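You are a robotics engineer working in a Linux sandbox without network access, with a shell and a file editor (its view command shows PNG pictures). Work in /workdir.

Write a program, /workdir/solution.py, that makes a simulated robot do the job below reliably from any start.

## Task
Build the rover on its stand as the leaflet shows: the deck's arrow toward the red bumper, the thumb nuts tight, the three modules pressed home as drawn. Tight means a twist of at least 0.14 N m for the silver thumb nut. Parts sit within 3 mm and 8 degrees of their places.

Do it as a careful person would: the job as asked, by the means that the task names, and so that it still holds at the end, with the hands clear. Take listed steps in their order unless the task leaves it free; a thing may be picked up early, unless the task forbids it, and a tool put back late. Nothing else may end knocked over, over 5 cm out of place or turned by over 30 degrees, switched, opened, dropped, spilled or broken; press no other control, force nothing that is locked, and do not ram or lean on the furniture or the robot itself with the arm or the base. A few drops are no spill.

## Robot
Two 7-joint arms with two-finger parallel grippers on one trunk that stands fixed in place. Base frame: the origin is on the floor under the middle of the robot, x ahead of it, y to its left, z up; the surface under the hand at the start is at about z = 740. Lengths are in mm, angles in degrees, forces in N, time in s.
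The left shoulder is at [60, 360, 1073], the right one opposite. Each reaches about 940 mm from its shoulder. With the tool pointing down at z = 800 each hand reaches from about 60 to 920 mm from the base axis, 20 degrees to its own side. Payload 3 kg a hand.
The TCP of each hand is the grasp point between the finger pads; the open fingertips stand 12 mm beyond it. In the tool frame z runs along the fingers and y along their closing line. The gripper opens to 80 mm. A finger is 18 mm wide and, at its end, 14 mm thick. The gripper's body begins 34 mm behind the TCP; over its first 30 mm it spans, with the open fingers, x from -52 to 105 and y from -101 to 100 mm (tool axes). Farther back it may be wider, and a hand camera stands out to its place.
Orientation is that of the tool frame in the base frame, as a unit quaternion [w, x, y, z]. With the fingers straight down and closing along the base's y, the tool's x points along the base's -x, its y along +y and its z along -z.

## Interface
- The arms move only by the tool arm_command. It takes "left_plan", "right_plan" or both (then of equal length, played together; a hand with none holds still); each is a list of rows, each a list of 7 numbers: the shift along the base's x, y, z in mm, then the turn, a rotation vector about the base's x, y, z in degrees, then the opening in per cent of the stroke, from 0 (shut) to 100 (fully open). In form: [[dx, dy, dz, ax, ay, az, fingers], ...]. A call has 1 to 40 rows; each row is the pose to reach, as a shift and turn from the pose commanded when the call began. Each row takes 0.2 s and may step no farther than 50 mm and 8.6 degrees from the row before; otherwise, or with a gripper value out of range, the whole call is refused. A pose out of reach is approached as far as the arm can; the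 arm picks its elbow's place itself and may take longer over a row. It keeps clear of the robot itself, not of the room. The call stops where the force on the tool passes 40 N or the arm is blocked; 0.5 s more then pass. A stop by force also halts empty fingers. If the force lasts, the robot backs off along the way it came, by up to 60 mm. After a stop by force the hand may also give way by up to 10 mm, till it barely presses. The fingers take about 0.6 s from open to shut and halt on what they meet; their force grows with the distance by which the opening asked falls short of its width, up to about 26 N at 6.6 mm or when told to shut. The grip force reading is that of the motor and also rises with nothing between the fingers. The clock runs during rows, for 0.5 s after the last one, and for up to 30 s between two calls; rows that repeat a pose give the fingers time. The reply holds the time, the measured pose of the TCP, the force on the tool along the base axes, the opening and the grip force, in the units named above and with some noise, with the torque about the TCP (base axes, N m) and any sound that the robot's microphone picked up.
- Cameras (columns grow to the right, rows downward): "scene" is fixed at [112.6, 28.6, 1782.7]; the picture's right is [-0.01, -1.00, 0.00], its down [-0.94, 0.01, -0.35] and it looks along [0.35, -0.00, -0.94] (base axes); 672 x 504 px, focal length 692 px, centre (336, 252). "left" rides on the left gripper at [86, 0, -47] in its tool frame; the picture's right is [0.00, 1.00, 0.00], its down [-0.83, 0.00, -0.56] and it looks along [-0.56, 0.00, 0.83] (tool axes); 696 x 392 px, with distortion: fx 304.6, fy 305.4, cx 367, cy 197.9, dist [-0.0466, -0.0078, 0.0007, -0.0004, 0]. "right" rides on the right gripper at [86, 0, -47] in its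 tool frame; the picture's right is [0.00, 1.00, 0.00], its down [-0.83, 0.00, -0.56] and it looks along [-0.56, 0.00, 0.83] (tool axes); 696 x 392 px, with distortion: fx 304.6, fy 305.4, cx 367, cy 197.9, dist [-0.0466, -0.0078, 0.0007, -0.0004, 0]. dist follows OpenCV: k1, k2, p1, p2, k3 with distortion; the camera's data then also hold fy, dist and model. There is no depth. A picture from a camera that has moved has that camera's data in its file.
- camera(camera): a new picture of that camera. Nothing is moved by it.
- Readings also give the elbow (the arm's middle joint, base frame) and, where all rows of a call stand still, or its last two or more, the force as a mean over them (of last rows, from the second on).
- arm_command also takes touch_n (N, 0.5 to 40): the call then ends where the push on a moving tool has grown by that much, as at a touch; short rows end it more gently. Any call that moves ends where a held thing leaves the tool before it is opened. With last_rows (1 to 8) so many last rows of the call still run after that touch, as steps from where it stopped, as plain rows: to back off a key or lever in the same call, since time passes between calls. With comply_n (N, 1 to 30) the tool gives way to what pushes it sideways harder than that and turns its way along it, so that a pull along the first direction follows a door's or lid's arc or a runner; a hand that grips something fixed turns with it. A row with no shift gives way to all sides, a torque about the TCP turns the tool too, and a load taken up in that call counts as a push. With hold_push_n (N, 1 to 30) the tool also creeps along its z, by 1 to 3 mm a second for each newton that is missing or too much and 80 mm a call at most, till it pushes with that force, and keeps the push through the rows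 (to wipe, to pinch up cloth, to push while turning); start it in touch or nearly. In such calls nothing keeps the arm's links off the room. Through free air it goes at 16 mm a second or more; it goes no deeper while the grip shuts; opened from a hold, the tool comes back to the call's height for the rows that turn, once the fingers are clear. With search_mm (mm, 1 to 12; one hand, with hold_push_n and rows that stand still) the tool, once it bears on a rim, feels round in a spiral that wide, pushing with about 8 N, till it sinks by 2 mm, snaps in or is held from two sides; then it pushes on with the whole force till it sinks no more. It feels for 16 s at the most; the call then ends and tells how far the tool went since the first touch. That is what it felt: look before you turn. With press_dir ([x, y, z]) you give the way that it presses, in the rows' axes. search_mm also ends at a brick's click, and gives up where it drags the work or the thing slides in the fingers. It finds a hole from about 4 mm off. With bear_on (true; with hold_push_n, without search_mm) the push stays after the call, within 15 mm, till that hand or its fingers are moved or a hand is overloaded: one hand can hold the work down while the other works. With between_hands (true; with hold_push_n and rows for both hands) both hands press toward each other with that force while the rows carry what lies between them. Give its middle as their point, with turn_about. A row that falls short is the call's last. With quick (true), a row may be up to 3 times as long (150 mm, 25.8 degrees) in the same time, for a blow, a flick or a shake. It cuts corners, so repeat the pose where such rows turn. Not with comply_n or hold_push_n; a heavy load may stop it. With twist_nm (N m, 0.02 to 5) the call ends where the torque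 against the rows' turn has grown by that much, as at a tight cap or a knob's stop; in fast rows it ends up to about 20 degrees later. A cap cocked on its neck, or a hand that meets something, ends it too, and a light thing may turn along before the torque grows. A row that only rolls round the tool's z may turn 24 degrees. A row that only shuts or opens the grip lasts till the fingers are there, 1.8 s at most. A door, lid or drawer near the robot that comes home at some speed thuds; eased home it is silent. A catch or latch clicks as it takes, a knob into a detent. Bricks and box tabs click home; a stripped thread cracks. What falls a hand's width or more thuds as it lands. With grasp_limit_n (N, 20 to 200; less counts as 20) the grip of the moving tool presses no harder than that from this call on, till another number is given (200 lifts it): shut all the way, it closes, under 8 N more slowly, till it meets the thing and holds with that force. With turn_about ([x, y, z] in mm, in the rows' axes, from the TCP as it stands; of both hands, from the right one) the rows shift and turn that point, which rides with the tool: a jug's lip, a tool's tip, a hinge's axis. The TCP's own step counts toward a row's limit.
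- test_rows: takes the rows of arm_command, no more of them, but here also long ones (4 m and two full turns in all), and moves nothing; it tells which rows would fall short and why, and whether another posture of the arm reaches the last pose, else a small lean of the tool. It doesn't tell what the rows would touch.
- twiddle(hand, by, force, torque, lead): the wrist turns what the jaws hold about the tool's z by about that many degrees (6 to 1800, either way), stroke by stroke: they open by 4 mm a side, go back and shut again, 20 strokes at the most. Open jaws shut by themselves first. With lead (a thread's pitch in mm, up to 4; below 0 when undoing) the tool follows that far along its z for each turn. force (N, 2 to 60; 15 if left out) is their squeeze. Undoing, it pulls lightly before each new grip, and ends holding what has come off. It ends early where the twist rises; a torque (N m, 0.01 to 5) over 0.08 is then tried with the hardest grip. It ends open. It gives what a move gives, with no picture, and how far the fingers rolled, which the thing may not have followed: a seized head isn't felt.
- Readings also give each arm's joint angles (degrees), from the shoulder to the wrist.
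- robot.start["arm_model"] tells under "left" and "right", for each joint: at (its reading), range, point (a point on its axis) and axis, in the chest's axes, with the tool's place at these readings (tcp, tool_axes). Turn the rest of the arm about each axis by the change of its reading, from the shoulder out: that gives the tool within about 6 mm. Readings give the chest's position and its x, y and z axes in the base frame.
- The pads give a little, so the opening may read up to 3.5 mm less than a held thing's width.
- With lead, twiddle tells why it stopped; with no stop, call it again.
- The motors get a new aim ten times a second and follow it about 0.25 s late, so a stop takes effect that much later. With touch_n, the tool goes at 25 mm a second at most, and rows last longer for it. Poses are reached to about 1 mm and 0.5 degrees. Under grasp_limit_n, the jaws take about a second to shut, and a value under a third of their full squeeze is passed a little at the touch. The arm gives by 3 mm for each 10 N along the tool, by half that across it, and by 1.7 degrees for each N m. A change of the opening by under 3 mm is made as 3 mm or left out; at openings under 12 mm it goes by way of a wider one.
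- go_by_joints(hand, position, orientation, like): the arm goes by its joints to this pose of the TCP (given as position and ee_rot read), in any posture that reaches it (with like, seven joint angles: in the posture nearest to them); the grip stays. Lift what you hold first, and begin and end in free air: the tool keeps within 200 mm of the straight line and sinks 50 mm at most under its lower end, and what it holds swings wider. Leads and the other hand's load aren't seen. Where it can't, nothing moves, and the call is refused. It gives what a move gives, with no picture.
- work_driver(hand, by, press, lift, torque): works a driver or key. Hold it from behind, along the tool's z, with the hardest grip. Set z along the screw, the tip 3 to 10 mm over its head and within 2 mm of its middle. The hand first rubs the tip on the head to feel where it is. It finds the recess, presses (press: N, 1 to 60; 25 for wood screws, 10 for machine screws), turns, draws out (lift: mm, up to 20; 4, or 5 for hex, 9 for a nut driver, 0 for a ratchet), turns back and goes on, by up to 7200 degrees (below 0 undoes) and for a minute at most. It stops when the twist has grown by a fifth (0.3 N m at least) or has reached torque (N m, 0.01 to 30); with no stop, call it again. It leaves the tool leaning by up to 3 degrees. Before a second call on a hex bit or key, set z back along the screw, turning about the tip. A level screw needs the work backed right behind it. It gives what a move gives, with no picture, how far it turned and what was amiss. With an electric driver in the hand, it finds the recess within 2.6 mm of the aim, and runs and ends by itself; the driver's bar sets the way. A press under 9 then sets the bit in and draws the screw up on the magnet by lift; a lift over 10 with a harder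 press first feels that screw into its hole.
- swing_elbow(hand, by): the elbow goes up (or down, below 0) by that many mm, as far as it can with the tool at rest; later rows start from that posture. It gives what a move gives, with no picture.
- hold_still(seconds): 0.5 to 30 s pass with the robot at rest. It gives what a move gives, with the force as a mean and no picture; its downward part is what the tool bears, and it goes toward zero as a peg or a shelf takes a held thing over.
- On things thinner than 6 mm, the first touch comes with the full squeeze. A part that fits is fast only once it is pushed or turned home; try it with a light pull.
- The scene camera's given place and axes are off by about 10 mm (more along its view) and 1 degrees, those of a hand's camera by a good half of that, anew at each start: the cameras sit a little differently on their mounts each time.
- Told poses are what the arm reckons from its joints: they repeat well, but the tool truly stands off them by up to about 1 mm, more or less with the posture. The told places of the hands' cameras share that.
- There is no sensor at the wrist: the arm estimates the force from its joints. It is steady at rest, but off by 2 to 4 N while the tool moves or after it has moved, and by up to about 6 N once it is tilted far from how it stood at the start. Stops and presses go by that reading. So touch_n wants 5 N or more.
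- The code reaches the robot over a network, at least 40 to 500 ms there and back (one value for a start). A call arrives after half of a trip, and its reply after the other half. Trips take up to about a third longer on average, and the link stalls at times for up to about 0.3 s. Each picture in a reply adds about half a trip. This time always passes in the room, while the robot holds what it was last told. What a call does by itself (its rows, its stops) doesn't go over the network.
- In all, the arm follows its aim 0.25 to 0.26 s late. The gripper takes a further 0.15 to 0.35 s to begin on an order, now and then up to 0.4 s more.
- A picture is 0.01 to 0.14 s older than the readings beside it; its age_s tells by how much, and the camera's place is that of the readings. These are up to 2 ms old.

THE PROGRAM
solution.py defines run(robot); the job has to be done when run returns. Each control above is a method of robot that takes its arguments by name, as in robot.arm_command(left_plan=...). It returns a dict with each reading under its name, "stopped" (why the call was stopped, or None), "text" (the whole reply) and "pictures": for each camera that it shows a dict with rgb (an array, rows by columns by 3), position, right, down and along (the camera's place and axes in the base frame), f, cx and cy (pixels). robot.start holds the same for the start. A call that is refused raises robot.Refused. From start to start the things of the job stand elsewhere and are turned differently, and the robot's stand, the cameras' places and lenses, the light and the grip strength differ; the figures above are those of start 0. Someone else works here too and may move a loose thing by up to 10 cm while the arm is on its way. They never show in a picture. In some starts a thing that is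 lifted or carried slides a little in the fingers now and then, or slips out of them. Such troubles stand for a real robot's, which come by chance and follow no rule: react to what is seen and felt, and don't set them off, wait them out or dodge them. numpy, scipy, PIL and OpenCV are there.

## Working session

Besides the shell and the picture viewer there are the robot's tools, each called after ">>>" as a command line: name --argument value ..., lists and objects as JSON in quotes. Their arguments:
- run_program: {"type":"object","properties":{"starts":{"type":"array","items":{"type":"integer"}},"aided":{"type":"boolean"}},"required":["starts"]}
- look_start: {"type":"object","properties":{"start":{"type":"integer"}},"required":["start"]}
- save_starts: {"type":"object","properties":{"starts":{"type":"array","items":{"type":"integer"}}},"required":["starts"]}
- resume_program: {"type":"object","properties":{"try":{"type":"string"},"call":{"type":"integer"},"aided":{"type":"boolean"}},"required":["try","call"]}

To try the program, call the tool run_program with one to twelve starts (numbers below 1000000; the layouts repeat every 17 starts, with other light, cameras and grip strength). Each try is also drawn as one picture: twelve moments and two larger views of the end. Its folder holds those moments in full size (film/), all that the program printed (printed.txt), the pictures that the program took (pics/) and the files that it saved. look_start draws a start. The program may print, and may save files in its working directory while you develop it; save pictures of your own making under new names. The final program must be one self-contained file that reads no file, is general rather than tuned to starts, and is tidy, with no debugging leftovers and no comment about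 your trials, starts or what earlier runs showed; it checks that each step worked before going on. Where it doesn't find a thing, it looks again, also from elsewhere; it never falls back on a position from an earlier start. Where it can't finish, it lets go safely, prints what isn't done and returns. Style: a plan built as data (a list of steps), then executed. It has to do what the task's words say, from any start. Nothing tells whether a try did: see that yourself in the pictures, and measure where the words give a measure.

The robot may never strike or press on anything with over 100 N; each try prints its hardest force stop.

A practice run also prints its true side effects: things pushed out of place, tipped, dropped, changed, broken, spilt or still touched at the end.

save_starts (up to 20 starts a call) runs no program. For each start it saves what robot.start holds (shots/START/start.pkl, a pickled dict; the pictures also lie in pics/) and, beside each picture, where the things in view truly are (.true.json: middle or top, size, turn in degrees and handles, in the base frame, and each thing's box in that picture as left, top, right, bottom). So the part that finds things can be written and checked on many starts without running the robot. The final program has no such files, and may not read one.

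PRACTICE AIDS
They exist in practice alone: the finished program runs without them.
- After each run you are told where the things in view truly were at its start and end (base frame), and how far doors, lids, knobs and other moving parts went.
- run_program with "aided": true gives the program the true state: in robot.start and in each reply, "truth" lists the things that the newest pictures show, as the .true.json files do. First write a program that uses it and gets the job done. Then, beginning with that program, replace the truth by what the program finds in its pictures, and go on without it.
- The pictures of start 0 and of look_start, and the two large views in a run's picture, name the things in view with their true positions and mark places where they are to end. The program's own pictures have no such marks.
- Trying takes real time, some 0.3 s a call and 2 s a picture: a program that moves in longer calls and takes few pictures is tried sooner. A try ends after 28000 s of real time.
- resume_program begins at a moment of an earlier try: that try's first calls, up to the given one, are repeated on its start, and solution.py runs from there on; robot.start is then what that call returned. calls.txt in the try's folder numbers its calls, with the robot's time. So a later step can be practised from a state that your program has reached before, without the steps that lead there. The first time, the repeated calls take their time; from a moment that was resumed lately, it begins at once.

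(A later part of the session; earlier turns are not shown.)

View /workdir/v/a.jpg

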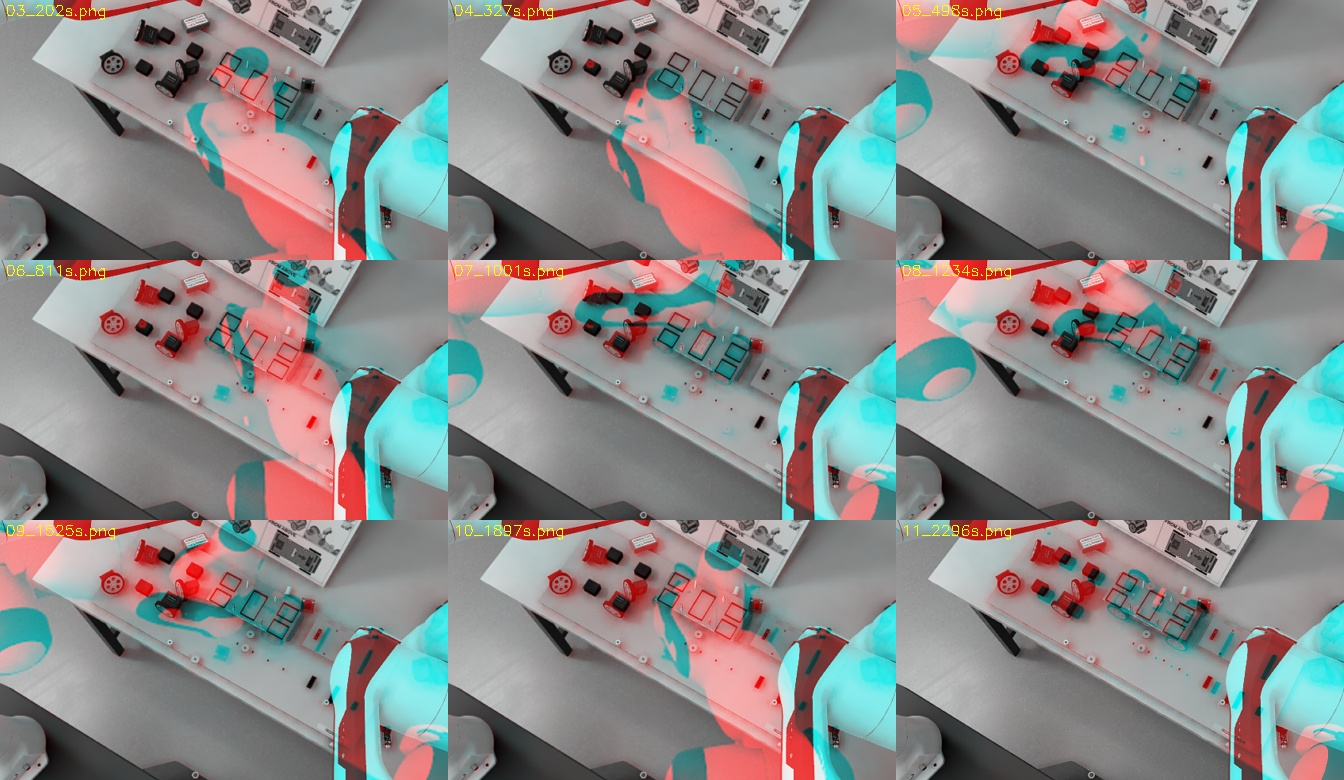

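```bash
cd /workdir/dev; cat src/h_scene.py src/i_hands.py
```

```text
# ---------------------------------------------------------------- what lies where

class Thing:
    """One part: where and how well it was last seen, how often it was set aside, its seat, and if it is fast there."""

    def __init__(self, kind, where, sure=1.0):
        self.kind, self.pose, self.sure = kind, where, sure
        self.stopovers, self.seat, self.fast = 0, None, False

    @property
    def body(self):
        return self.kind.shape, self.pose

    @property
    def spot(self):
        return outward(self.pose, self.kind.shape.middle)


class Scene:
    """The fixed bodies on the table, the parts that have been found, and leads: where to look for the others."""

    def __init__(self, surroundings=()):
        self.things, self.leads, self.once_lost, self.shunned = [], [], [], []
        self.surround(surroundings)

    def surround(self, surroundings):
        self.fixed, self.reliefs = [(FIXTURES, np.eye(4)), (RAILS, np.eye(4)), *surroundings], {}
        self.ground = Relief(BARE_BENCH.layers, self.shunned).plus(self.fixed)

    def leave_behind(self, shift):
        """Shifts all that isn't on the work board, as the frame goes along with the board."""
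        self.surround([(shape, shift @ where) for shape, where in self.fixed[2:]])
        for thing in self.things:
            if BARE_BENCH.at(thing.spot) < 1:
                thing.pose = shift @ thing.pose

    def bodies(self, but=None):
        return self.fixed + [thing.body for thing in self.things if thing is not but]

    def relief(self, but=None):
        bodies = self.bodies(but)[len(self.fixed):]
        key = np.array([where for _, where in bodies]).tobytes()
        if key not in self.reliefs:
            self.reliefs = dict([*self.reliefs.items(), (key, self.ground.plus(bodies))][-2:])
        return self.reliefs[key]

    def loose(self, kind):
        return [thing for thing in self.things if thing.kind is kind and thing.seat is None]

    def seated(self, seat):
        return next((thing for thing in self.things if thing.seat is seat), None)

    def missing(self):
        return [kind for kind in KINDS.values() if sum(thing.kind is kind for thing in self.things) < kind.count]

    def neighbours(self, thing):
        """The loose parts next to one, the nearest first, that haven't been set aside often."""
        gaps = {other: other.kind.shape.distance(inward(other.pose, outward(thing.pose, thing.kind.skin))).min()
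                for other in self.things if other is not thing and other.seat is None and other.stopovers < 3}
        return [other for other in sorted(gaps, key=gaps.get) if gaps[other] < 35]

    def obstacles(self, seat):
        """The loose parts that lie on the rover, or where a seat's part is to be."""
        return [thing for thing in self.things if thing.seat is None and (
            np.all(abs(thing.spot - (0, 0, PLATE_TOP + 100)) < (125, 60, 100))
            or seat.kind.shape.distance(inward(seat.pose, outward(thing.pose, thing.kind.skin))).min() < 3)]

    def lose(self, thing):
        self.things.remove(thing)
        self.once_lost.append(thing)
        self.leads.insert(0, (thing.spot, 130))

    def regain(self, views):
        """Takes back the missing parts that these pictures show, however faintly, where they were lost."""
        for thing in self.once_lost:
            if thing.kind in self.missing() and thing not in self.things and self.distance(thing.spot) > 9:
                finding = confirm(thing.kind, thing.pose, views, self.bodies())
                if finding and plausible(finding):
                    thing.pose, thing.sure = finding.pose, merit(finding)
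                    self.things.append(thing)

    def distance(self, spot):
        """How far a spot is from the nearest known part."""
        return min([thing.kind.shape.distance(inward(thing.pose, [spot]))[0] for thing in self.things], default=np.inf)

    def explain(self, spots, views, any_kind=False):
        """Looks for parts at spots; where a kind then has one too many, its least sure goes. Gives the spots left."""
        for spot in list(spots):
            if self.missing() and self.distance(spot) > 9:
                kinds = [kind for kind in KINDS.values() if kind in self.missing() or any_kind and self.loose(kind)]
                finding = identify(spot, kinds, views, self.bodies(), self.relief())
                if finding:
                    surplus = finding.kind not in self.missing()
                    self.things.append(Thing(finding.kind, finding.pose, merit(finding)))
                    if surplus:
                        weakest = min(self.loose(finding.kind), key=lambda thing: thing.sure)
                        self.things.remove(weakest)
                        spots = [weakest.spot] + spots
        return [spot for spot in spots if self.distance(spot) > 9]

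    def update(self, views, centre=0 * X, radius=1000):
        """Checks the loose parts round a place against new pictures, and looks there for those that are missing."""
        for thing in [thing for thing in self.things if thing.seat is None and length(thing.spot - centre) < radius]:
            finding = confirm(thing.kind, thing.pose, views, self.bodies(thing))
            if finding and credible(finding):
                thing.pose, thing.sure = finding.pose, merit(finding)
            elif finding:
                self.things.remove(thing)
                self.leads.append((thing.spot, 40))
        spots = self.explain(odd_spots(views, self.bodies(), centre, radius)[:50], views)
        spots = self.explain(self.explain(spots[:5], views, any_kind=True), views)
        self.regain(views)
        self.leads = [(spot, 40) for spot in spots[:3]] + self.leads if self.missing() else []


# ---------------------------------------------------------------- moving, looking, taking and leaving

# Where each hand looks on its own side of the table: x, y, and the camera's yaw and lean.
SURVEY = [(150, -60, -70, 5), (380, -30, -60, 10), (360, -140, 0, 28), (200, -140, 0, 12), (50, -140, 0, 28),
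          (20, 0, 80, -12), (180, -130, 90, 10), (330, 20, 100, 10), (370, 90, 160, 28), (210, 90, 180, 16),
          (50, 100, 180, 28), (230, -60, 170, 48)]
NEAR = (150, 190, 240)


def hand_points(arm, tools):
    """Points on the hand and its load, for each tool pose."""
    points = [carried(tools, PALM_SHELL), finger_points(tools, arm.reading("opening"))]
    return np.concatenate(points + ([carried(tools @ arm.held, arm.load.kind.skin)] if arm.load else []), 1)


class Hands:
    """The two arms at the table, of which one works at a time."""

    def __init__(self, robot):
        self.arms, self.scene, self.working = [Arm(robot, "left"), Arm(robot, "right")], None, None
        self.refused = robot.Refused

    def rest_pose(self, arm):
        return inverse(arm.frame) @ pose((400, 400 * arm.outside, 1200), tool_axes(0))

    def lookout(self, arm, ahead=520, aside=220):
        return inverse(arm.frame) @ pose((ahead, aside * arm.outside, 1120), tool_axes(0, 18))

    def by_turn(self):
        """The arms, the one at work first."""
        return sorted(self.arms, key=lambda arm: arm is not self.working)

    def nearer_arm(self, spot):
        return max(self.arms, key=lambda arm: arm.outside * outward(arm.frame, spot)[1] + 160 * (arm is self.working))

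    def retire(self):
        if self.working:
            self.travel(self.working, self.rest_pose(self.working))
        self.working = None

    def travel(self, arm, goal, opening=None):
        """Takes the hand up, across and down to a pose, as low as is clear of everything; the jaws are set aloft."""
        if arm is not self.working:
            self.retire()
            self.working = arm
        relief, shares = self.scene.relief(arm.load).wider[15], np.linspace(0, 1, 30)[:, None]
        near = abs(arm.posture(goal) - arm.reading("joint angles")).max() < 12
        for rise in range(0, 260, 12):
            level = min(arm.aim[2, 3], goal[2, 3]) + rise
            first, last = (moved(end, max(level - end[2, 3], 0) * Z) for end in (arm.aim, goal))
            if near:
                way = stepped(first, shares * difference(first, last))
            else:
                joints = arm.reading("joint angles") + (arm.posture(first) - arm.posture(arm.aim) + 180) % 360 - 180
                way = inverse(arm.frame) @ arm.linkage.forward(joints + shares * (arm.posture(last) - joints))[0]
            if headroom(relief, hand_points(arm, way)).min() > (6 if near else 24):
                break
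        free = apart(arm.aim, first)[0] < 1 or arm.slide(first, 25 if arm.load else 35)
        free = free and (arm.slide(last, 20) if near else arm.cross(last))
        if free and opening is not None:
            arm.set_jaws(opening)
        if not (free and (apart(last, goal)[0] < 1 or arm.slide(goal, 14))):
            raise arm.stoppage()

    def observe(self, arm, spot, eyes=(), then=None, fars=NEAR, but=None):
        """A picture of a spot from where nothing hides it, and from another side than the given eyes."""
        tools = np.array([arm.viewpoint(spot, far, tool_axes(yaw, lean))
                          for far in fars for yaw in range(0, 360, 15) for lean in (-16, 0, 14, 28)])
        relief, sights = self.scene.relief(but), arm.eyes(tools) - spot
        costs = arm.strain(tools) + length(sights) / 60 + 3 * ramp(angle(sights, Z), 32, 60)
        costs += 20 * ramp(headroom(relief.wider[15], hand_points(arm, tools)), 25, 10)
        for shift in 8 * directions(6) * (1, 1, 0):
            costs += 0.6 * (clearance(relief, spot + shift + np.linspace(0.08, 0.9, 40)[:, None] * sights[:, None]) < 0)
        for eye in eyes:
            costs += 3 * ramp(angle(sights, eye - spot), 50, 10)
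        postures = arm.linkage.solve(arm.frame @ tools)[0]
        costs += abs(postures - (arm.reading("joint angles") if then is None else arm.posture(then))).max(1) / 150
        if np.isinf(costs.min()):
            raise Setback(f"the {arm.side} hand can't get a look at the place")
        self.travel(arm, tools[costs.argmin()])
        return arm.look()

    def look_round(self, spot, count, fars, but=None):
        arm, views = self.nearer_arm(spot), []
        arm.set_jaws(STROKE)
        for _ in range(count):
            views.append(self.observe(arm, spot, [view.eye for view in views], fars=fars, but=but))
        return views

    def sweep(self, arm, turned=0):
        """Pictures of one hand's side of the table."""
        views = []
        for x, y, yaw, lean in SURVEY:
            spot, leans = np.array([-arm.outside * x, y, 15]), lean + np.array([0, -8, 8, -16, 16, -28, 28])
            tools = np.array([arm.viewpoint(spot, 230, tool_axes(90 - arm.outside * yaw + turned + more, tilt))
                              for more in (0, 25, -25) for tilt in leans])
            clear = headroom(self.scene.relief().wider[15], hand_points(arm, tools)) > 25
            for tool in tools[clear & (arm.strain(tools) < 1.5)][:1]:
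                self.travel(arm, tool)
                arm.set_jaws(STROKE)
                views.append(arm.look())
        return views

    def refind(self, thing, views):
        """Corrects a part's pose from new pictures; one that isn't there any more is struck off."""
        kind, others, relief = thing.kind, self.scene.bodies(thing), self.scene.relief(thing)
        finding = confirm(kind, thing.pose, views, others)
        if not (finding and credible(finding) and finding.share > 0.62):
            finding = identify(thing.spot, [kind], views, others, relief) or finding
        lenient = kind.round or thing in self.scene.once_lost
        if not (finding and (credible(finding) or lenient and plausible(finding))):
            self.scene.lose(thing)
            raise Setback(f"the {kind.name} isn't where it was")
        thing.pose = likest(kind, thing.pose, at_rest(finding, views, others, relief).pose)

    def take(self, thing, transfer):
        """Looks at a part from two sides, grasps it as planned and lifts it."""
        arm, kind, planned, (_, tool, opening) = transfer.arm, thing.kind, thing.pose, transfer.pick
        ready = backed_off(tool, 50)
        views = [self.observe(arm, thing.spot, [arm.eyes(ready)], ready, but=thing)]
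        arm.set_jaws(opening)
        self.travel(arm, ready)
        self.refind(thing, views + [arm.look()])
        shifts = np.array(list(itertools.product((0, -1, 1, -2, 2), (0, -0.8, 0.8), (0, -0.7, -1.4, -2.1))))
        tools = thing.pose @ inverse(planned) @ tool @ pose(shifts)
        relief = self.scene.relief(thing)
        costs = crowding(relief, tools, opening) + 0.6 * length(shifts)
        mm, degrees = apart(planned, thing.pose)
        if mm > 8 or degrees > 12 or np.isinf(costs.min()):
            raise Setback(f"the {kind.name} lies otherwise than it seemed")
        tool = tools[costs.argmin()]
        self.scene.shunned.append(tool)
        if not (arm.settle(backed_off(tool, 20), 0.7) and arm.settle(tool, 0.5, touch_n=14)):
            raise Setback(f"the fingers met something beside the {kind.name}", thing.spot)
        arm.load = thing
        width = arm.grip()
        arm.held = moved(transfer.held, inward(arm.tool, tools[0, :3, 3]) * (1, 0, 1))
        if not -3.6 < width - transfer.width < 1.5:
            self.let_go(arm, opening)
            raise Setback(f"the jaws missed the {kind.name}", thing.spot)
        out = moved(arm.aim, way_out(kind, thing.pose, tool, width, relief))
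        if not arm.play([stepped(arm.aim, share * difference(arm.aim, out)) for share in (0.3, 0.6, 1)]
                        + [moved(out, rise * Z) for rise in (5, 12, 20)]):
            raise Setback(f"the {kind.name} didn't come up", thing.spot)
        self.scene.shunned.pop()

    def let_go(self, arm, opening):
        """Opens the jaws and draws them back."""
        if arm.load:
            arm.load.pose, arm.load = arm.tool @ arm.held, None
        arm.set_jaws(opening)
        arm.play([backed_off(arm.aim, back) for back in (3, 8, 16, 27, 40, 50)])

    def study_load(self, arm):
        """Takes a picture and corrects from it how the load sits in the fingers."""
        view, kind = arm.look(), arm.load.kind
        if view.opening < 4:
            raise Setback(f"the {kind.name} has slipped out")
        others = [(shape, inverse(view.tool) @ where) for shape, where in self.scene.bodies(arm.load)]
        view.placed(view.told_tool, arm.correction)
        arm.held = fit_held(kind, arm.held, view, others)
        return view.placed(arm.frame, arm.correction)

    def set_down(self, arm, put):
        """Stands the load on the bench, with the tool about as planned."""
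        self.travel(arm, moved(put.tool, 22 * Z))
        self.study_load(arm)
        thing, relief = arm.load, self.scene.relief(arm.load)
        down = min(headroom(relief, outward(arm.aim @ arm.held, thing.kind.skin)) + 0.6,
                   headroom(relief, finger_points(arm.aim[None], put.opening))[0] - 0.5)
        arm.slide(moved(arm.aim, -down * Z), 5, touch_n=12)
        self.let_go(arm, put.opening)
        thing.pose = toppled(thing.kind, thing.pose, relief)

    def set_aside(self, arm):
        """Leaves the load, as it is held now, at a free place or else where it came from."""
        kind, relief = arm.load.kind, self.scene.relief(arm.load)
        stops = [(number, stop) for number, rest in enumerate(kind.steady_rests)
                 for stop in stops_for(kind, rest, arm.tool[:3, 3], relief, 40)]
        dislikes, stops = map(np.array, zip(*stops, (8, arm.load.pose)))
        tools = moved(stops @ inverse(arm.held), np.array([0, 2, 5, 9, 16])[:, None, None] * Z)
        costs = slant(-tools[..., 2, 2]) + np.arange(5)[:, None] ** 1.5 + dislikes
        reach, = best_reaches(relief, [arm], tools.reshape(1, -1, 4, 4), arm.reading("opening")[None],
                              costs.reshape(1, -1))
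        if np.isinf(reach.cost[0]):
            raise Setback(f"there is no place to set the {kind.name} down")
        self.set_down(arm, Reach(*(column[0] for column in reach)))

    def drag(self, thing):
        """Drags a part that no hand can grasp into the open, under the fingertips; tells whether there was a way."""
        way = best_drag(thing.kind, thing.pose, self.scene.relief(thing), self.by_turn())
        if way:
            _, arm, tool, opening, shift = way
            self.travel(arm, backed_off(tool, 50), opening)
            self.scene.shunned.append(tool)
            if arm.settle(moved(tool, 3.5 * Z), 0.7, touch_n=10):
                arm.sink(tool[2, 3] - 2, 1.2)
                arm.slide(moved(arm.aim, shift), 4, touch_n=14)
                thing.pose = moved(thing.pose, shift)
            arm.slide(moved(arm.tool, 4 * Z), 4)
            self.let_go(arm, opening)
        return bool(way)

    def recover(self):
        """After a setback: brings the working hand into free air, with nothing in it."""
        arm = self.working
        if not arm:
            return
        arm.pause(1.5)
        if arm.load and arm.reading("opening") < 4:
            arm.load.pose = lowered(arm.load.kind, arm.tool @ arm.held, self.scene.relief(arm.load))
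            self.scene.lose(arm.load)
            arm.load = None
        if arm.load and apart(arm.tool @ arm.held, arm.load.pose)[0] < 5:
            self.let_go(arm, arm.reading("opening") + 6)
        if headroom(self.scene.relief(arm.load).wider[15], hand_points(arm, arm.tool[None]))[0] < 20:
            arm.slide(moved(arm.tool, 45 * Z) if arm.load else backed_off(arm.tool, 35), 8)
        if arm.load:
            self.study_load(arm)
            self.set_aside(arm)

    def withdraw(self):
        """Leaves whatever is held on the bench, and takes the hands away."""
        for _ in range(3):
            try:
                self.recover()
                return self.retire()
            except (Setback, self.refused) as trouble:
                print(f"take the hands away: {trouble}")
```

```bash
cd /workdir/dev; cat src/g_plan.py
```

```text
# ---------------------------------------------------------------- planning grasps

Reach = namedtuple("Reach", "cost tool opening")
Transfer = namedtuple("Transfer", "cost arm width held pick put")
Drag = namedtuple("Drag", "cost arm tool opening shift")


def shell(shape, step):
    """Points all over a shape, its corners among them."""
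    points = []
    for solid in shape.solids:
        ticks = [np.linspace(-1, 1, int(np.ceil(2 * half / step)) + 1) for half in solid.half]
        cube = np.array([p for p in itertools.product(*ticks) if max(map(abs, p[:2])) == 1 or p[2] == 1])
        if solid.axis == 2:
            cube = cube[(cube[:, 2] == 1) | (np.arange(len(cube)) % 5 == 0)]
            cube[:, :2] /= np.maximum(length(cube[:, :2]), 1)[:, None]
        points.append(solid.centre + cube * solid.half)
    points = np.concatenate(points)
    return points[shape.distance(points + 0.1 * Z) > -0.05]


FINGER_SHELL, PALM_SHELL = shell(FINGER, 4.4), shell(PALM, 9)
FEELERS = np.array([(x, side * y, FINGERTIP) for side in (-1, 1) for x in (-9, 9) for y in (0, 14)]
                   + [(x, y, -34) for x in (-20, 20) for y in (-95, -50, 0, 50, 95)])
FEELER_SIDES = np.repeat([-1, 1, 0], [4, 4, 10])
GAPS = np.array([7, 4.5, 2.5])
# How a transfer may depart from a square grasp: by a turn about the tool's axes with which the jaws come at the part,
# to right it as they shut, and by an angle about their closing line by which they leave it tipped, to right itself.
SKEWS = [np.r_[askew, 0] for askew in (0 * Z, 13 * Z, -13 * Z, 12 * X, -12 * X, 25 * Z, -25 * Z)]
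ODD_SKEWS = [np.array([x, y, z, 0]) for z in (0, -6, 6, -19, 19, -33, 33) for x in (0, -9, 9) for y in (-2.5, 2.5)]
TIPS = [np.array([0, 0, 0, tip]) for tip in (-10, 10, -25, 25, -40, 40)]
DISC = np.array([r * turn(a) @ X for r in np.linspace(0, 1, 6) for a in ROUND])
HOPELESS = 10.0


def finger_points(tools, openings):
    openings = np.broadcast_to(openings, len(tools))[:, None]
    return np.concatenate([carried(tools @ finger, FINGER_SHELL) for finger in finger_poses(openings)], 1)


def headroom(relief, points):
    return (points[..., 2] - relief.at(points)).min(-1)


def clearance(relief, points):
    """Like headroom, but points may also pass under an overhang."""
    high = points[..., 2]
    under = np.minimum(high - relief.at(points, 1), -relief.at(points, 2) - high)
    return np.maximum(high - relief.at(points), under).min(-1)


def crowding(relief, tools, openings):
    """How tight these poses are for the hand: 0 with room all round, infinite where it would touch."""
    costs, palm = np.full(len(tools), np.inf), carried(tools, PALM_SHELL)
    free = (headroom(relief.wider[4], palm) > 2) & (palm[..., 0].max(1) < WALL - 30)
    palm, fingers = palm[free], finger_points(tools[free], np.broadcast_to(openings, len(tools))[free])
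    low = clearance(relief.wider[1], fingers)
    costs[free] = (np.where(low > 1.2, 0.4 * ramp(low, 3, 1.2), np.inf)
                   + 1.2 * (clearance(relief.wider[2], fingers) < 1) + 0.5 * (clearance(relief.wider[4], fingers) < 1)
                   + 1.0 * (headroom(relief.wider[6], palm) < 3) + 0.5 * ramp(headroom(relief.wider[10], palm), 10, 2))
    for failed in relief.shunned:
        parallel = abs(np.sum(tools[:, :3, :3] * failed[:3, :3], 1)).min(1) > np.cos(np.radians(20))
        costs += 1.5 * parallel * (length(tools[:, :3, 3] - failed[:3, 3]) < 12)
    return costs


def slant(downward):
    """The cost of a tool that doesn't point straight down, from the downward part of its axis."""
    degrees = np.degrees(np.arccos(np.clip(downward, -1, 1)))
    return np.where(degrees < 70, (degrees / 45) ** 2 + 3 * ramp(degrees, 50, 70), np.inf)


def best_reaches(relief, arms, tools, widths, costs, spans=None, gaps=GAPS):
    """For each arm and each row of alternative tool poses: the best of them, and how far the jaws can open there.

    The shut jaws are a width apart; open, they have to clear the part's span, which is more where it lies askew.
    """
    live = np.isfinite(costs)
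    choices = np.minimum((widths if spans is None else spans)[np.nonzero(live)[0]] + 2 * gaps[:, None], STROKE)
    tight = np.array([extra + crowding(relief, tools[live], choice) for choice, extra in zip(choices, (0, 0.15, 0.6))])
    openings, total = np.zeros(costs.shape), costs.copy()
    openings[live], total[live] = tight.argmin(0).choose(choices), costs[live] + tight.min(0)
    live = np.isfinite(total)
    total[live] += np.where(clearance(relief, finger_points(tools[live], widths[np.nonzero(live)[0]] + 1)) < 0,
                            np.inf, 0)
    for back in (12, 28, 50):
        live = np.isfinite(total)
        total[live] += 0.3 * crowding(relief, backed_off(tools[live], back), openings[live])
    live, reaches = np.isfinite(total), []
    for arm in arms:
        mine = total.copy()
        if live.any():
            mine[live] += np.maximum(arm.strain(tools[live]), arm.strain(moved(backed_off(tools[live], 50), 60 * Z)))
        best = np.arange(len(tools)), mine.argmin(1)
        reaches.append(Reach(mine[best], tools[best], openings[best]))
    return reaches


def rough_costs(grasps, poses, relief):
    """For each grasp and pose of the part: the cost of the tool's slant, infinite where the hand plainly collides."""
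    costs = slant(-grasps.tools[:, :3, 2] @ poses[:, 2, :3].T)
    spread = np.minimum(grasps.widths / 2 + GAPS[-1], STROKE / 2)[:, None, None] * FEELER_SIDES[:, None] * Y
    feelers = (FEELERS + spread) @ grasps.tools[:, :3, :3].swapaxes(1, 2) + grasps.tools[:, None, :3, 3]
    for column, where in zip(costs.T, poses):
        live = np.flatnonzero(np.isfinite(column))
        column[live[clearance(relief.wider[1], outward(where, feelers[live])) < 1.2]] = np.inf
    return costs


def search_transfer(kind, start, goals, relief, arms, askew, enough):
    """The best transfer with this skew that costs less than enough."""
    def skewed(grasps):
        slope = np.radians(length(askew[::2]))
        return grasps._replace(tools=grasps.tools @ pose(axes=turn(askew[:3])),
                               widths=grasps.widths / np.cos(slope) + 18 * np.tan(slope))

    def tipped(grasps):
        middles = np.einsum("nji,nj->ni", grasps.tools[:, :3, :3], kind.shape.middle - grasps.tools[:, :3, 3])
        return grasps._replace(tools=grasps.tools @ pose(middles, turn(askew[3] * Y)) @ pose(-middles))

    starts = start @ kind.alike
    ends = np.concatenate([goal @ kind.alike[:len(ROUND)] for _, goal in goals])
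    picks = rough_costs(skewed(kind.grasps), starts, relief)
    picks += 3 * (kind.grasps.tools[:, :3, 1] @ starts[:, 2, :3].T) ** 2 * kind.round
    live = np.isfinite(picks.min(1)) & (skewed(kind.grasps).widths < STROKE - 5)
    grasps, picks = Grasps(*(column[live] for column in kind.grasps)), picks[live]
    puts = 1.3 * rough_costs(tipped(grasps), ends, relief)
    puts += np.repeat([cost for cost, _ in goals], len(ends) // len(goals))
    bounds, best = grasps.costs + picks.min(1) + puts.min(1), None
    order = np.lexsort((bounds, grasps.families))
    ranks = np.arange(len(order)) - np.searchsorted(grasps.families[order], grasps.families[order])
    order = order[np.isin(ranks, (0, 1, 3, 7, 15, 31))]
    order, batch = order[np.argsort(bounds[order])], max(12, 400 // len(ends))
    for number in range(8):
        chosen, order = order[:batch * 2 ** number:2 ** number], order[batch * 2 ** number:]
        chosen = chosen[bounds[chosen] + skew_cost(askew) < enough - 0.15]
        if not len(chosen):
            break
        some = Grasps(*(column[chosen] for column in grasps))
        taking = best_reaches(relief, arms, starts @ skewed(some).tools[:, None], some.widths, picks[chosen],
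                              skewed(some).widths)
        hopeless = np.where(np.isfinite(np.min([reach.cost for reach in taking], 0)), 0, np.inf)
        leaving = best_reaches(relief, arms, ends @ tipped(some).tools[:, None], some.widths,
                               puts[chosen] + hopeless[:, None])
        for arm, pick, put in zip(arms, taking, leaving):
            costs = some.costs + pick.cost + put.cost + skew_cost(askew) + 0.15 * arms.index(arm)
            k = costs.argmin()
            if costs[k] < enough:
                enough = costs[k]
                best = Transfer(costs[k], arm, some.widths[k], inverse(some.tools[k]),
                                *(Reach(*(column[k] for column in reach)) for reach in (pick, put)))
    return best


def skew_cost(askew):
    return abs(askew) @ (0.16, 0.1, 0.1, 0.03)


def best_transfer(kind, start, goals, relief, arms, enough=HOPELESS, skews=SKEWS):
    """The best way for one hand to take a part from a pose to one of the goals, each a cost with a pose."""
    best = None
    for askew in skews:
        if skew_cost(askew) + 1 < enough:
            best = search_transfer(kind, start, goals, relief, arms, askew, enough) or best
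            enough = best.cost if best else enough
    return best


def lowered(kind, where, relief):
    """A part's pose once it has come straight down onto what is under it."""
    return moved(where, -headroom(relief, outward(where, kind.skin)) * Z)


def tipping_angle(kind, rest):
    """How far an evenly built part can be tipped from a rest and still falls back onto it; 0 for other parts."""
    degrees = np.arange(0, 90, 3)
    ups = turn(np.array(ROUND))[:, None] @ turn(np.outer(degrees, X)) @ Z @ turn_onto(Z, rest).T
    heights = np.max(ups @ (kind.shape.middle - kind.skin).T, -1)
    rising = heights.max(1) > heights[:, 0] + 0.5
    return degrees[heights[rising].argmax(1)].min() if len(kind.alike) > 1 else 0


def toppled(kind, where, relief):
    """A part's pose once it has come down onto the nearest of its steady sides."""
    ups = np.concatenate(kind.steady_rests @ (where @ kind.alike)[:, :3, :3].swapaxes(1, 2))
    axes = turn_onto(ups[ups[:, 2].argmax()], Z) @ where[:3, :3]
    return lowered(kind, pose(outward(where, kind.shape.middle) - axes @ kind.shape.middle, axes), relief)


def at_rest(finding, views, others, relief):
    """A part that seems to lie about on a steady side lies just so, unless the pictures speak against it."""
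    kind, seen = finding.kind, finding.pose
    resting = min((toppled(kind, seen, support) for support in (BARE_BENCH, relief)), key=lambda at: apart(at, seen)[0])
    mm, degrees = apart(resting, seen)
    level = mm < 5 and degrees < 14 and confirm(kind, resting, views, others, (10, 10, 0.5, 0.001, 0.001, 3))
    return level if level and (kind.round and degrees < 7 or level.share > finding.share - 0.08) else finding
def free_places(kind, relief):
    """Level places on the mat or the blocks where a part can be set down: those with the most room round them."""
    mat = [(x, y, MAT_TOP) for x in range(-340, 341, 10) for y in range(-175, 40, 10) if y < -125 or abs(x) > 210]
    places = np.array(mat + [(x, y, MAT_TOP + 22) for x, y in BLOCKS if kind.shape.radius < 32], float)
    level = relief.at(places[:, None] + 12 * DISC).min(1) > places[:, 2] - 1
    level &= BARE_BENCH.at(places[:, None] + 0.8 * (kind.shape.radius + 8) * DISC).min(1) > MAT_TOP - 1
    for room in (45, 30, 20, 10, 0, -6):
        free = level & (relief.wider[6].at(places[:, None] + (kind.shape.radius + room) * DISC).max(1)
                        < places[:, 2] + 1)
        if free.sum() > 15:
            break
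    return places[free]


def stops_for(kind, rest, near, relief, count):
    """Poses, turned every way, in which a part can be set down with one side up."""
    places = free_places(kind, relief)
    nearness = np.exp(-length(places - near) / 120)
    for yaw in RANDOM.uniform(0, 360) + 137.5 * np.arange(count if len(places) else 0):
        axes = turn(yaw * Z) @ turn_onto(rest, Z)
        yield lowered(kind, pose(RANDOM.choice(places, p=nearness / nearness.sum()) - axes @ kind.shape.middle, axes),
                      relief)


def best_turnover(kind, start, relief, arms, later):
    """The best way to tip a circuit board from its back onto its side, or to bring it to where that can be done."""
    near = np.r_[np.mean(BLOCKS, 0), MAT_TOP]
    sides = [(0, stop) for rest in kind.steady_rests[1:3] for stop in stops_for(kind, rest, near, later, 40)]
    direct, backs = best_transfer(kind, start, sides, relief, arms, skews=TIPS[2:]), []
    for stop in () if direct else stops_for(kind, -Z, near, later, 60):
        onward = best_transfer(kind, stop, sides, later, arms, HOPELESS - 1, TIPS[4:])
        backs += [(onward.cost, stop)] if onward else []
    return best_transfer(kind, start, backs, relief, arms, 2.5 * HOPELESS) if backs else direct


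def best_stopover(kind, start, goals, relief, arms, later):
    """The best way to set a part down so that a new grasp takes it to its goal, or at least nearer to upright.

    later is the relief as it will be when the part is taken up again.
    """
    if kind.shape in (CONTROLLER, DRIVER) and start[2, 2] < -0.7:
        return best_turnover(kind, start, relief, arms, later)
    aloft, options = [(0, moved(start, 100 * Z))], []
    for skews in (SKEWS, ODD_SKEWS):
        skews = [askew for askew in skews if search_transfer(kind, start, aloft, relief, arms, askew, HOPELESS + 5)]
        if skews:
            break
    for rest in kind.steady_rests if skews else ():
        stops = []
        for stop in stops_for(kind, rest, start[:3, 3], later, 14):
            onward = best_transfer(kind, stop, goals, later, arms, 7, SKEWS[:1])
            stops.append((1.5 * onward.cost if onward else 12 + angle(rest, Z) / 20, stop))
            if sum(cost < 12 for cost, _ in stops) > 5:
                break
        tips = [skews[0] + tip for tip in TIPS if abs(tip[3]) < 0.65 * tipping_angle(kind, rest)]
        enough = HOPELESS + 5 + min((cost for cost, _ in stops), default=0)
        first = stops and best_transfer(kind, start, stops, relief, arms, enough, skews[:7] + tips)
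        options += [first] if first else []
        if first and first.cost < 12:
            break
    return min(options, key=lambda option: option.cost, default=None)


def way_out(kind, where, tool, width, relief):
    """The least shift that brings a grasped part and the fingers out from under whatever hangs over them."""
    def overhung(points):
        top, floor, ceiling = (relief.wider[1].at(points, layer) for layer in range(3))
        return (floor < points[..., 2]) & (points[..., 2] < np.minimum(top, 6 - ceiling))

    rays = 3 * Z + np.array([[far * turn(a) @ X for far in (0, 3, 6, 10, 15, 21, 28, 36, 45)] for a in ROUND])
    shifts = rays.reshape(-1, 3)
    points, fingers = carried(moved(where, shifts), kind.skin), finger_points(moved(tool, shifts), width)
    covered = np.maximum(overhung(points).mean(1), 0.01) + 0.3 * overhung(fingers).any(1)
    sunken = -clearance(relief, points)
    hand = np.concatenate([fingers, carried(moved(tool, shifts), PALM_SHELL)], 1)
    blocked = (sunken > max(sunken[0], 0) + 1) + 0.05 * np.sum(clearance(relief.wider[1], hand[:, :, None]) < 1.2, 1)
    costs = covered + 0.002 * length(shifts) + np.maximum.accumulate(blocked.reshape(rays.shape[:2]), 1).ravel()
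    return shifts[costs.argmin()]

def drag_targets(kind, where, relief, arms):
    """Shifts of a part along rays, and their costs: how far each leaves it from where it can well be grasped."""
    spot = outward(where, kind.shape.middle)
    shifts = np.array([[far * turn(a) @ X for far in range(0, 91, 10)] for a in ROUND])
    sunken = -clearance(relief, outward(where, kind.skin) + shifts[..., None, :])
    brink = (BARE_BENCH.at(spot + shifts - 20 * Y) < -1) & (shifts[..., 1] < -1)
    free = np.cumsum((sunken > max(sunken[0, 0], 0) + 1.5) | brink, 1) == 0
    costs = 20 + np.mean(np.maximum(relief.at((spot + shifts)[..., None, :] + 60 * DISC), 0), -1)
    for shift in shifts[:, 3::3][free[:, 3::3]]:
        there = moved(where, shift)
        transfer = best_transfer(kind, there, [(0, moved(there, 100 * Z))], relief, arms, skews=SKEWS[:1])
        if transfer:
            costs = np.minimum(costs, transfer.cost + length(shifts - shift) / 6)
    return shifts, np.where(free, costs + length(shifts) / 25, np.inf)


def best_drag(kind, where, relief, arms):
    """How the fingertips can drag a part by its top toward where it can be grasped; one that rolls, they cradle."""
    spot, rolls = outward(where, kind.shape.middle), kind.round and abs(where[2, 2]) < 0.3
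    opening = 1.4 * kind.shape.high[0] * rolls
    axes = np.array([tool_axes(yaw, lean) for yaw in range(0, 360, 10) for lean in (-6, -3, 0, 15, 30, 38, 45)])
    axes = axes[rolls * abs(axes[:, :, 1] @ where[:3, 2]) < 0.3]
    offsets = np.array([(x, y, -FINGERTIP) for x in (2, 8, 14)[:3 - rolls] for y in ((0,) if rolls else (0, -11, 11))])
    tools = np.concatenate(pose(spot, axes) @ pose(offsets)[:, None])
    gaps = headroom(BARE_BENCH.plus([(kind.shape, where)]), finger_points(tools, opening))
    tools = moved(tools, -np.outer(gaps + 0.5, Z))
    costs = slant(-tools[:, 2, 2]) + np.repeat(length(offsets[:, :2]) / 20, len(axes))
    reaches = best_reaches(relief, arms, tools[:, None], np.full(len(tools), opening), costs[:, None],
                           gaps=0 * GAPS[:1])
    costs = np.array([reach.cost for reach in reaches])
    shifts, worth = drag_targets(kind, where, relief, arms)
    options = []
    for which, k in np.transpose(np.unravel_index(np.argsort(costs, axis=None)[:30], costs.shape)):
        tight = crowding(relief, moved(tools[k], shifts.reshape(-1, 3)), opening).reshape(worth.shape)
        total = (costs[which, k] + np.maximum.accumulate(tight, 1) + worth)[:, 1:]
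        options.append(Drag(total.min(), arms[which], tools[k], opening, shifts[:, 1:].reshape(-1, 3)[total.argmin()]))
    return min((drag for drag in options if np.isfinite(drag.cost)), key=lambda drag: drag.cost, default=None)
```

```bash
cd /workdir; awk '$2>1880' runs/028_start343/calls.txt | awk '{printf "%s:%s ", $1, substr($4,1,1)}'; echo; ls runs/028_start343/pics | grep png | tail -40 | tr '\n' ' '
```

```text
1037:a 1038:a 1039:a 1040:a 1041:a 1042:a 1043:a 1044:a 1045:a 1046:a 1047:a 1048:a 1049:a 1050:a 1051:a 1052:a 1053:a 1054:a 1055:a 1056:a 1057:a 1058:a 1059:a 1060:a 1061:a 1062:a 1063:a 1064:a 1065:a 1066:a 1067:a 1068:a 1069:a 1070:g 1071:h 1072:c 1073:a 1074:g 1075:h 1076:c 1077:a 1078:a 1079:a 1080:a 1081:a 1082:g 1083:a 1084:h 1085:c 1086:a 1087:a 1088:a 1089:a 1090:a 1091:a 1092:a 1093:a 1094:a 1095:a 1096:a 1097:a 1098:a 1099:a 1100:a 1101:a 1102:a 1103:a 1104:a 1105:a 1106:g 1107:g 1108:h 1109:c 1110:a 1111:g 1112:h 1113:c 1114:a 1115:a 1116:a 1117:a 1118:a 1119:g 1120:a 1121:h 1122:c 1123:a 1124:a 1125:a 1126:a 1127:a 1128:a 1129:a 1130:a 1131:a 1132:a 1133:a 1134:a 1135:a 1136:a 1137:a 1138:a 1139:a 1140:a 1141:a 1142:g 1143:g 1144:h 1145:c 1146:a 1147:g 1148:h 1149:c 1150:h 1151:a 1152:g 1153:h 1154:c 1155:g 1156:h 1157:c 1158:g 1159:h 1160:c 1161:g 1162:h 1163:c 1164:a 1165:g 1166:h 1167:c 1168:a 1169:a 1170:a 1171:a 1172:a 1173:g 1174:a 1175:h 1176:c 1177:a 1178:a 1179:a 1180:a 1181:h 1182:c 1183:g 1184:a 1185:h 1186:c 1187:a 1188:a 1189:a 1190:a 1191:a 1192:g 1193:a 1194:h 1195:c 1196:a 1197:h 1198:c 1199:a 1200:h 1201:c 1202:a 1203:h 1204:c 1205:a 1206:h 1207:a 1208:h 1209:c 1210:g 1211:a 1212:h 1213:c 1214:a 1215:a 1216:a 1217:a 1218:a 1219:g 1220:h 1221:c 1222:g 1223:h 1224:c 1225:g 1226:h 1227:c 1228:g 1229:h 1230:c 1231:a 1232:g 1233:h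 1234:c 1235:h 1236:a 1237:a 1238:g 1239:h 1240:c 1241:g 1242:h 1243:c 1244:g 1245:h 1246:c 1247:g 1248:h 1249:c 1250:a 1251:g 1252:h 1253:c 1254:a 1255:a 1256:a 1257:a 1258:a 1259:g 1260:a 1261:h 1262:c 1263:a 1264:a 1265:a 1266:a 1267:a 1268:a 1269:a 1270:a 1271:a 1272:a 1273:a 1274:a 1275:a 1276:a 1277:a 1278:a 1279:a 1280:a 1281:g 1282:h 1283:c 1284:g 1285:h 1286:c 1287:g 1288:h 1289:c 1290:g 1291:h 1292:c 1293:h 1294:g 
465_left.png 470_right.png 475_right.png 488_right.png 513_right.png 518_right.png 521_right.png 530_right.png 554_right.png 560_left.png 563_left.png 572_left.png 579_left.png 582_left.png 594_left.png 597_left.png 619_left.png 624_left.png 628_left.png 631_left.png 634_left.png 638_right.png 643_right.png 652_right.png 668_right.png 673_left.png 677_left.png 686_left.png 701_left.png 707_left.png 768_right.png 771_right.png 780_right.png 796_right.png 803_right.png 896_left.png 900_left.png 909_left.png 929_left.png 935_left.png 
```

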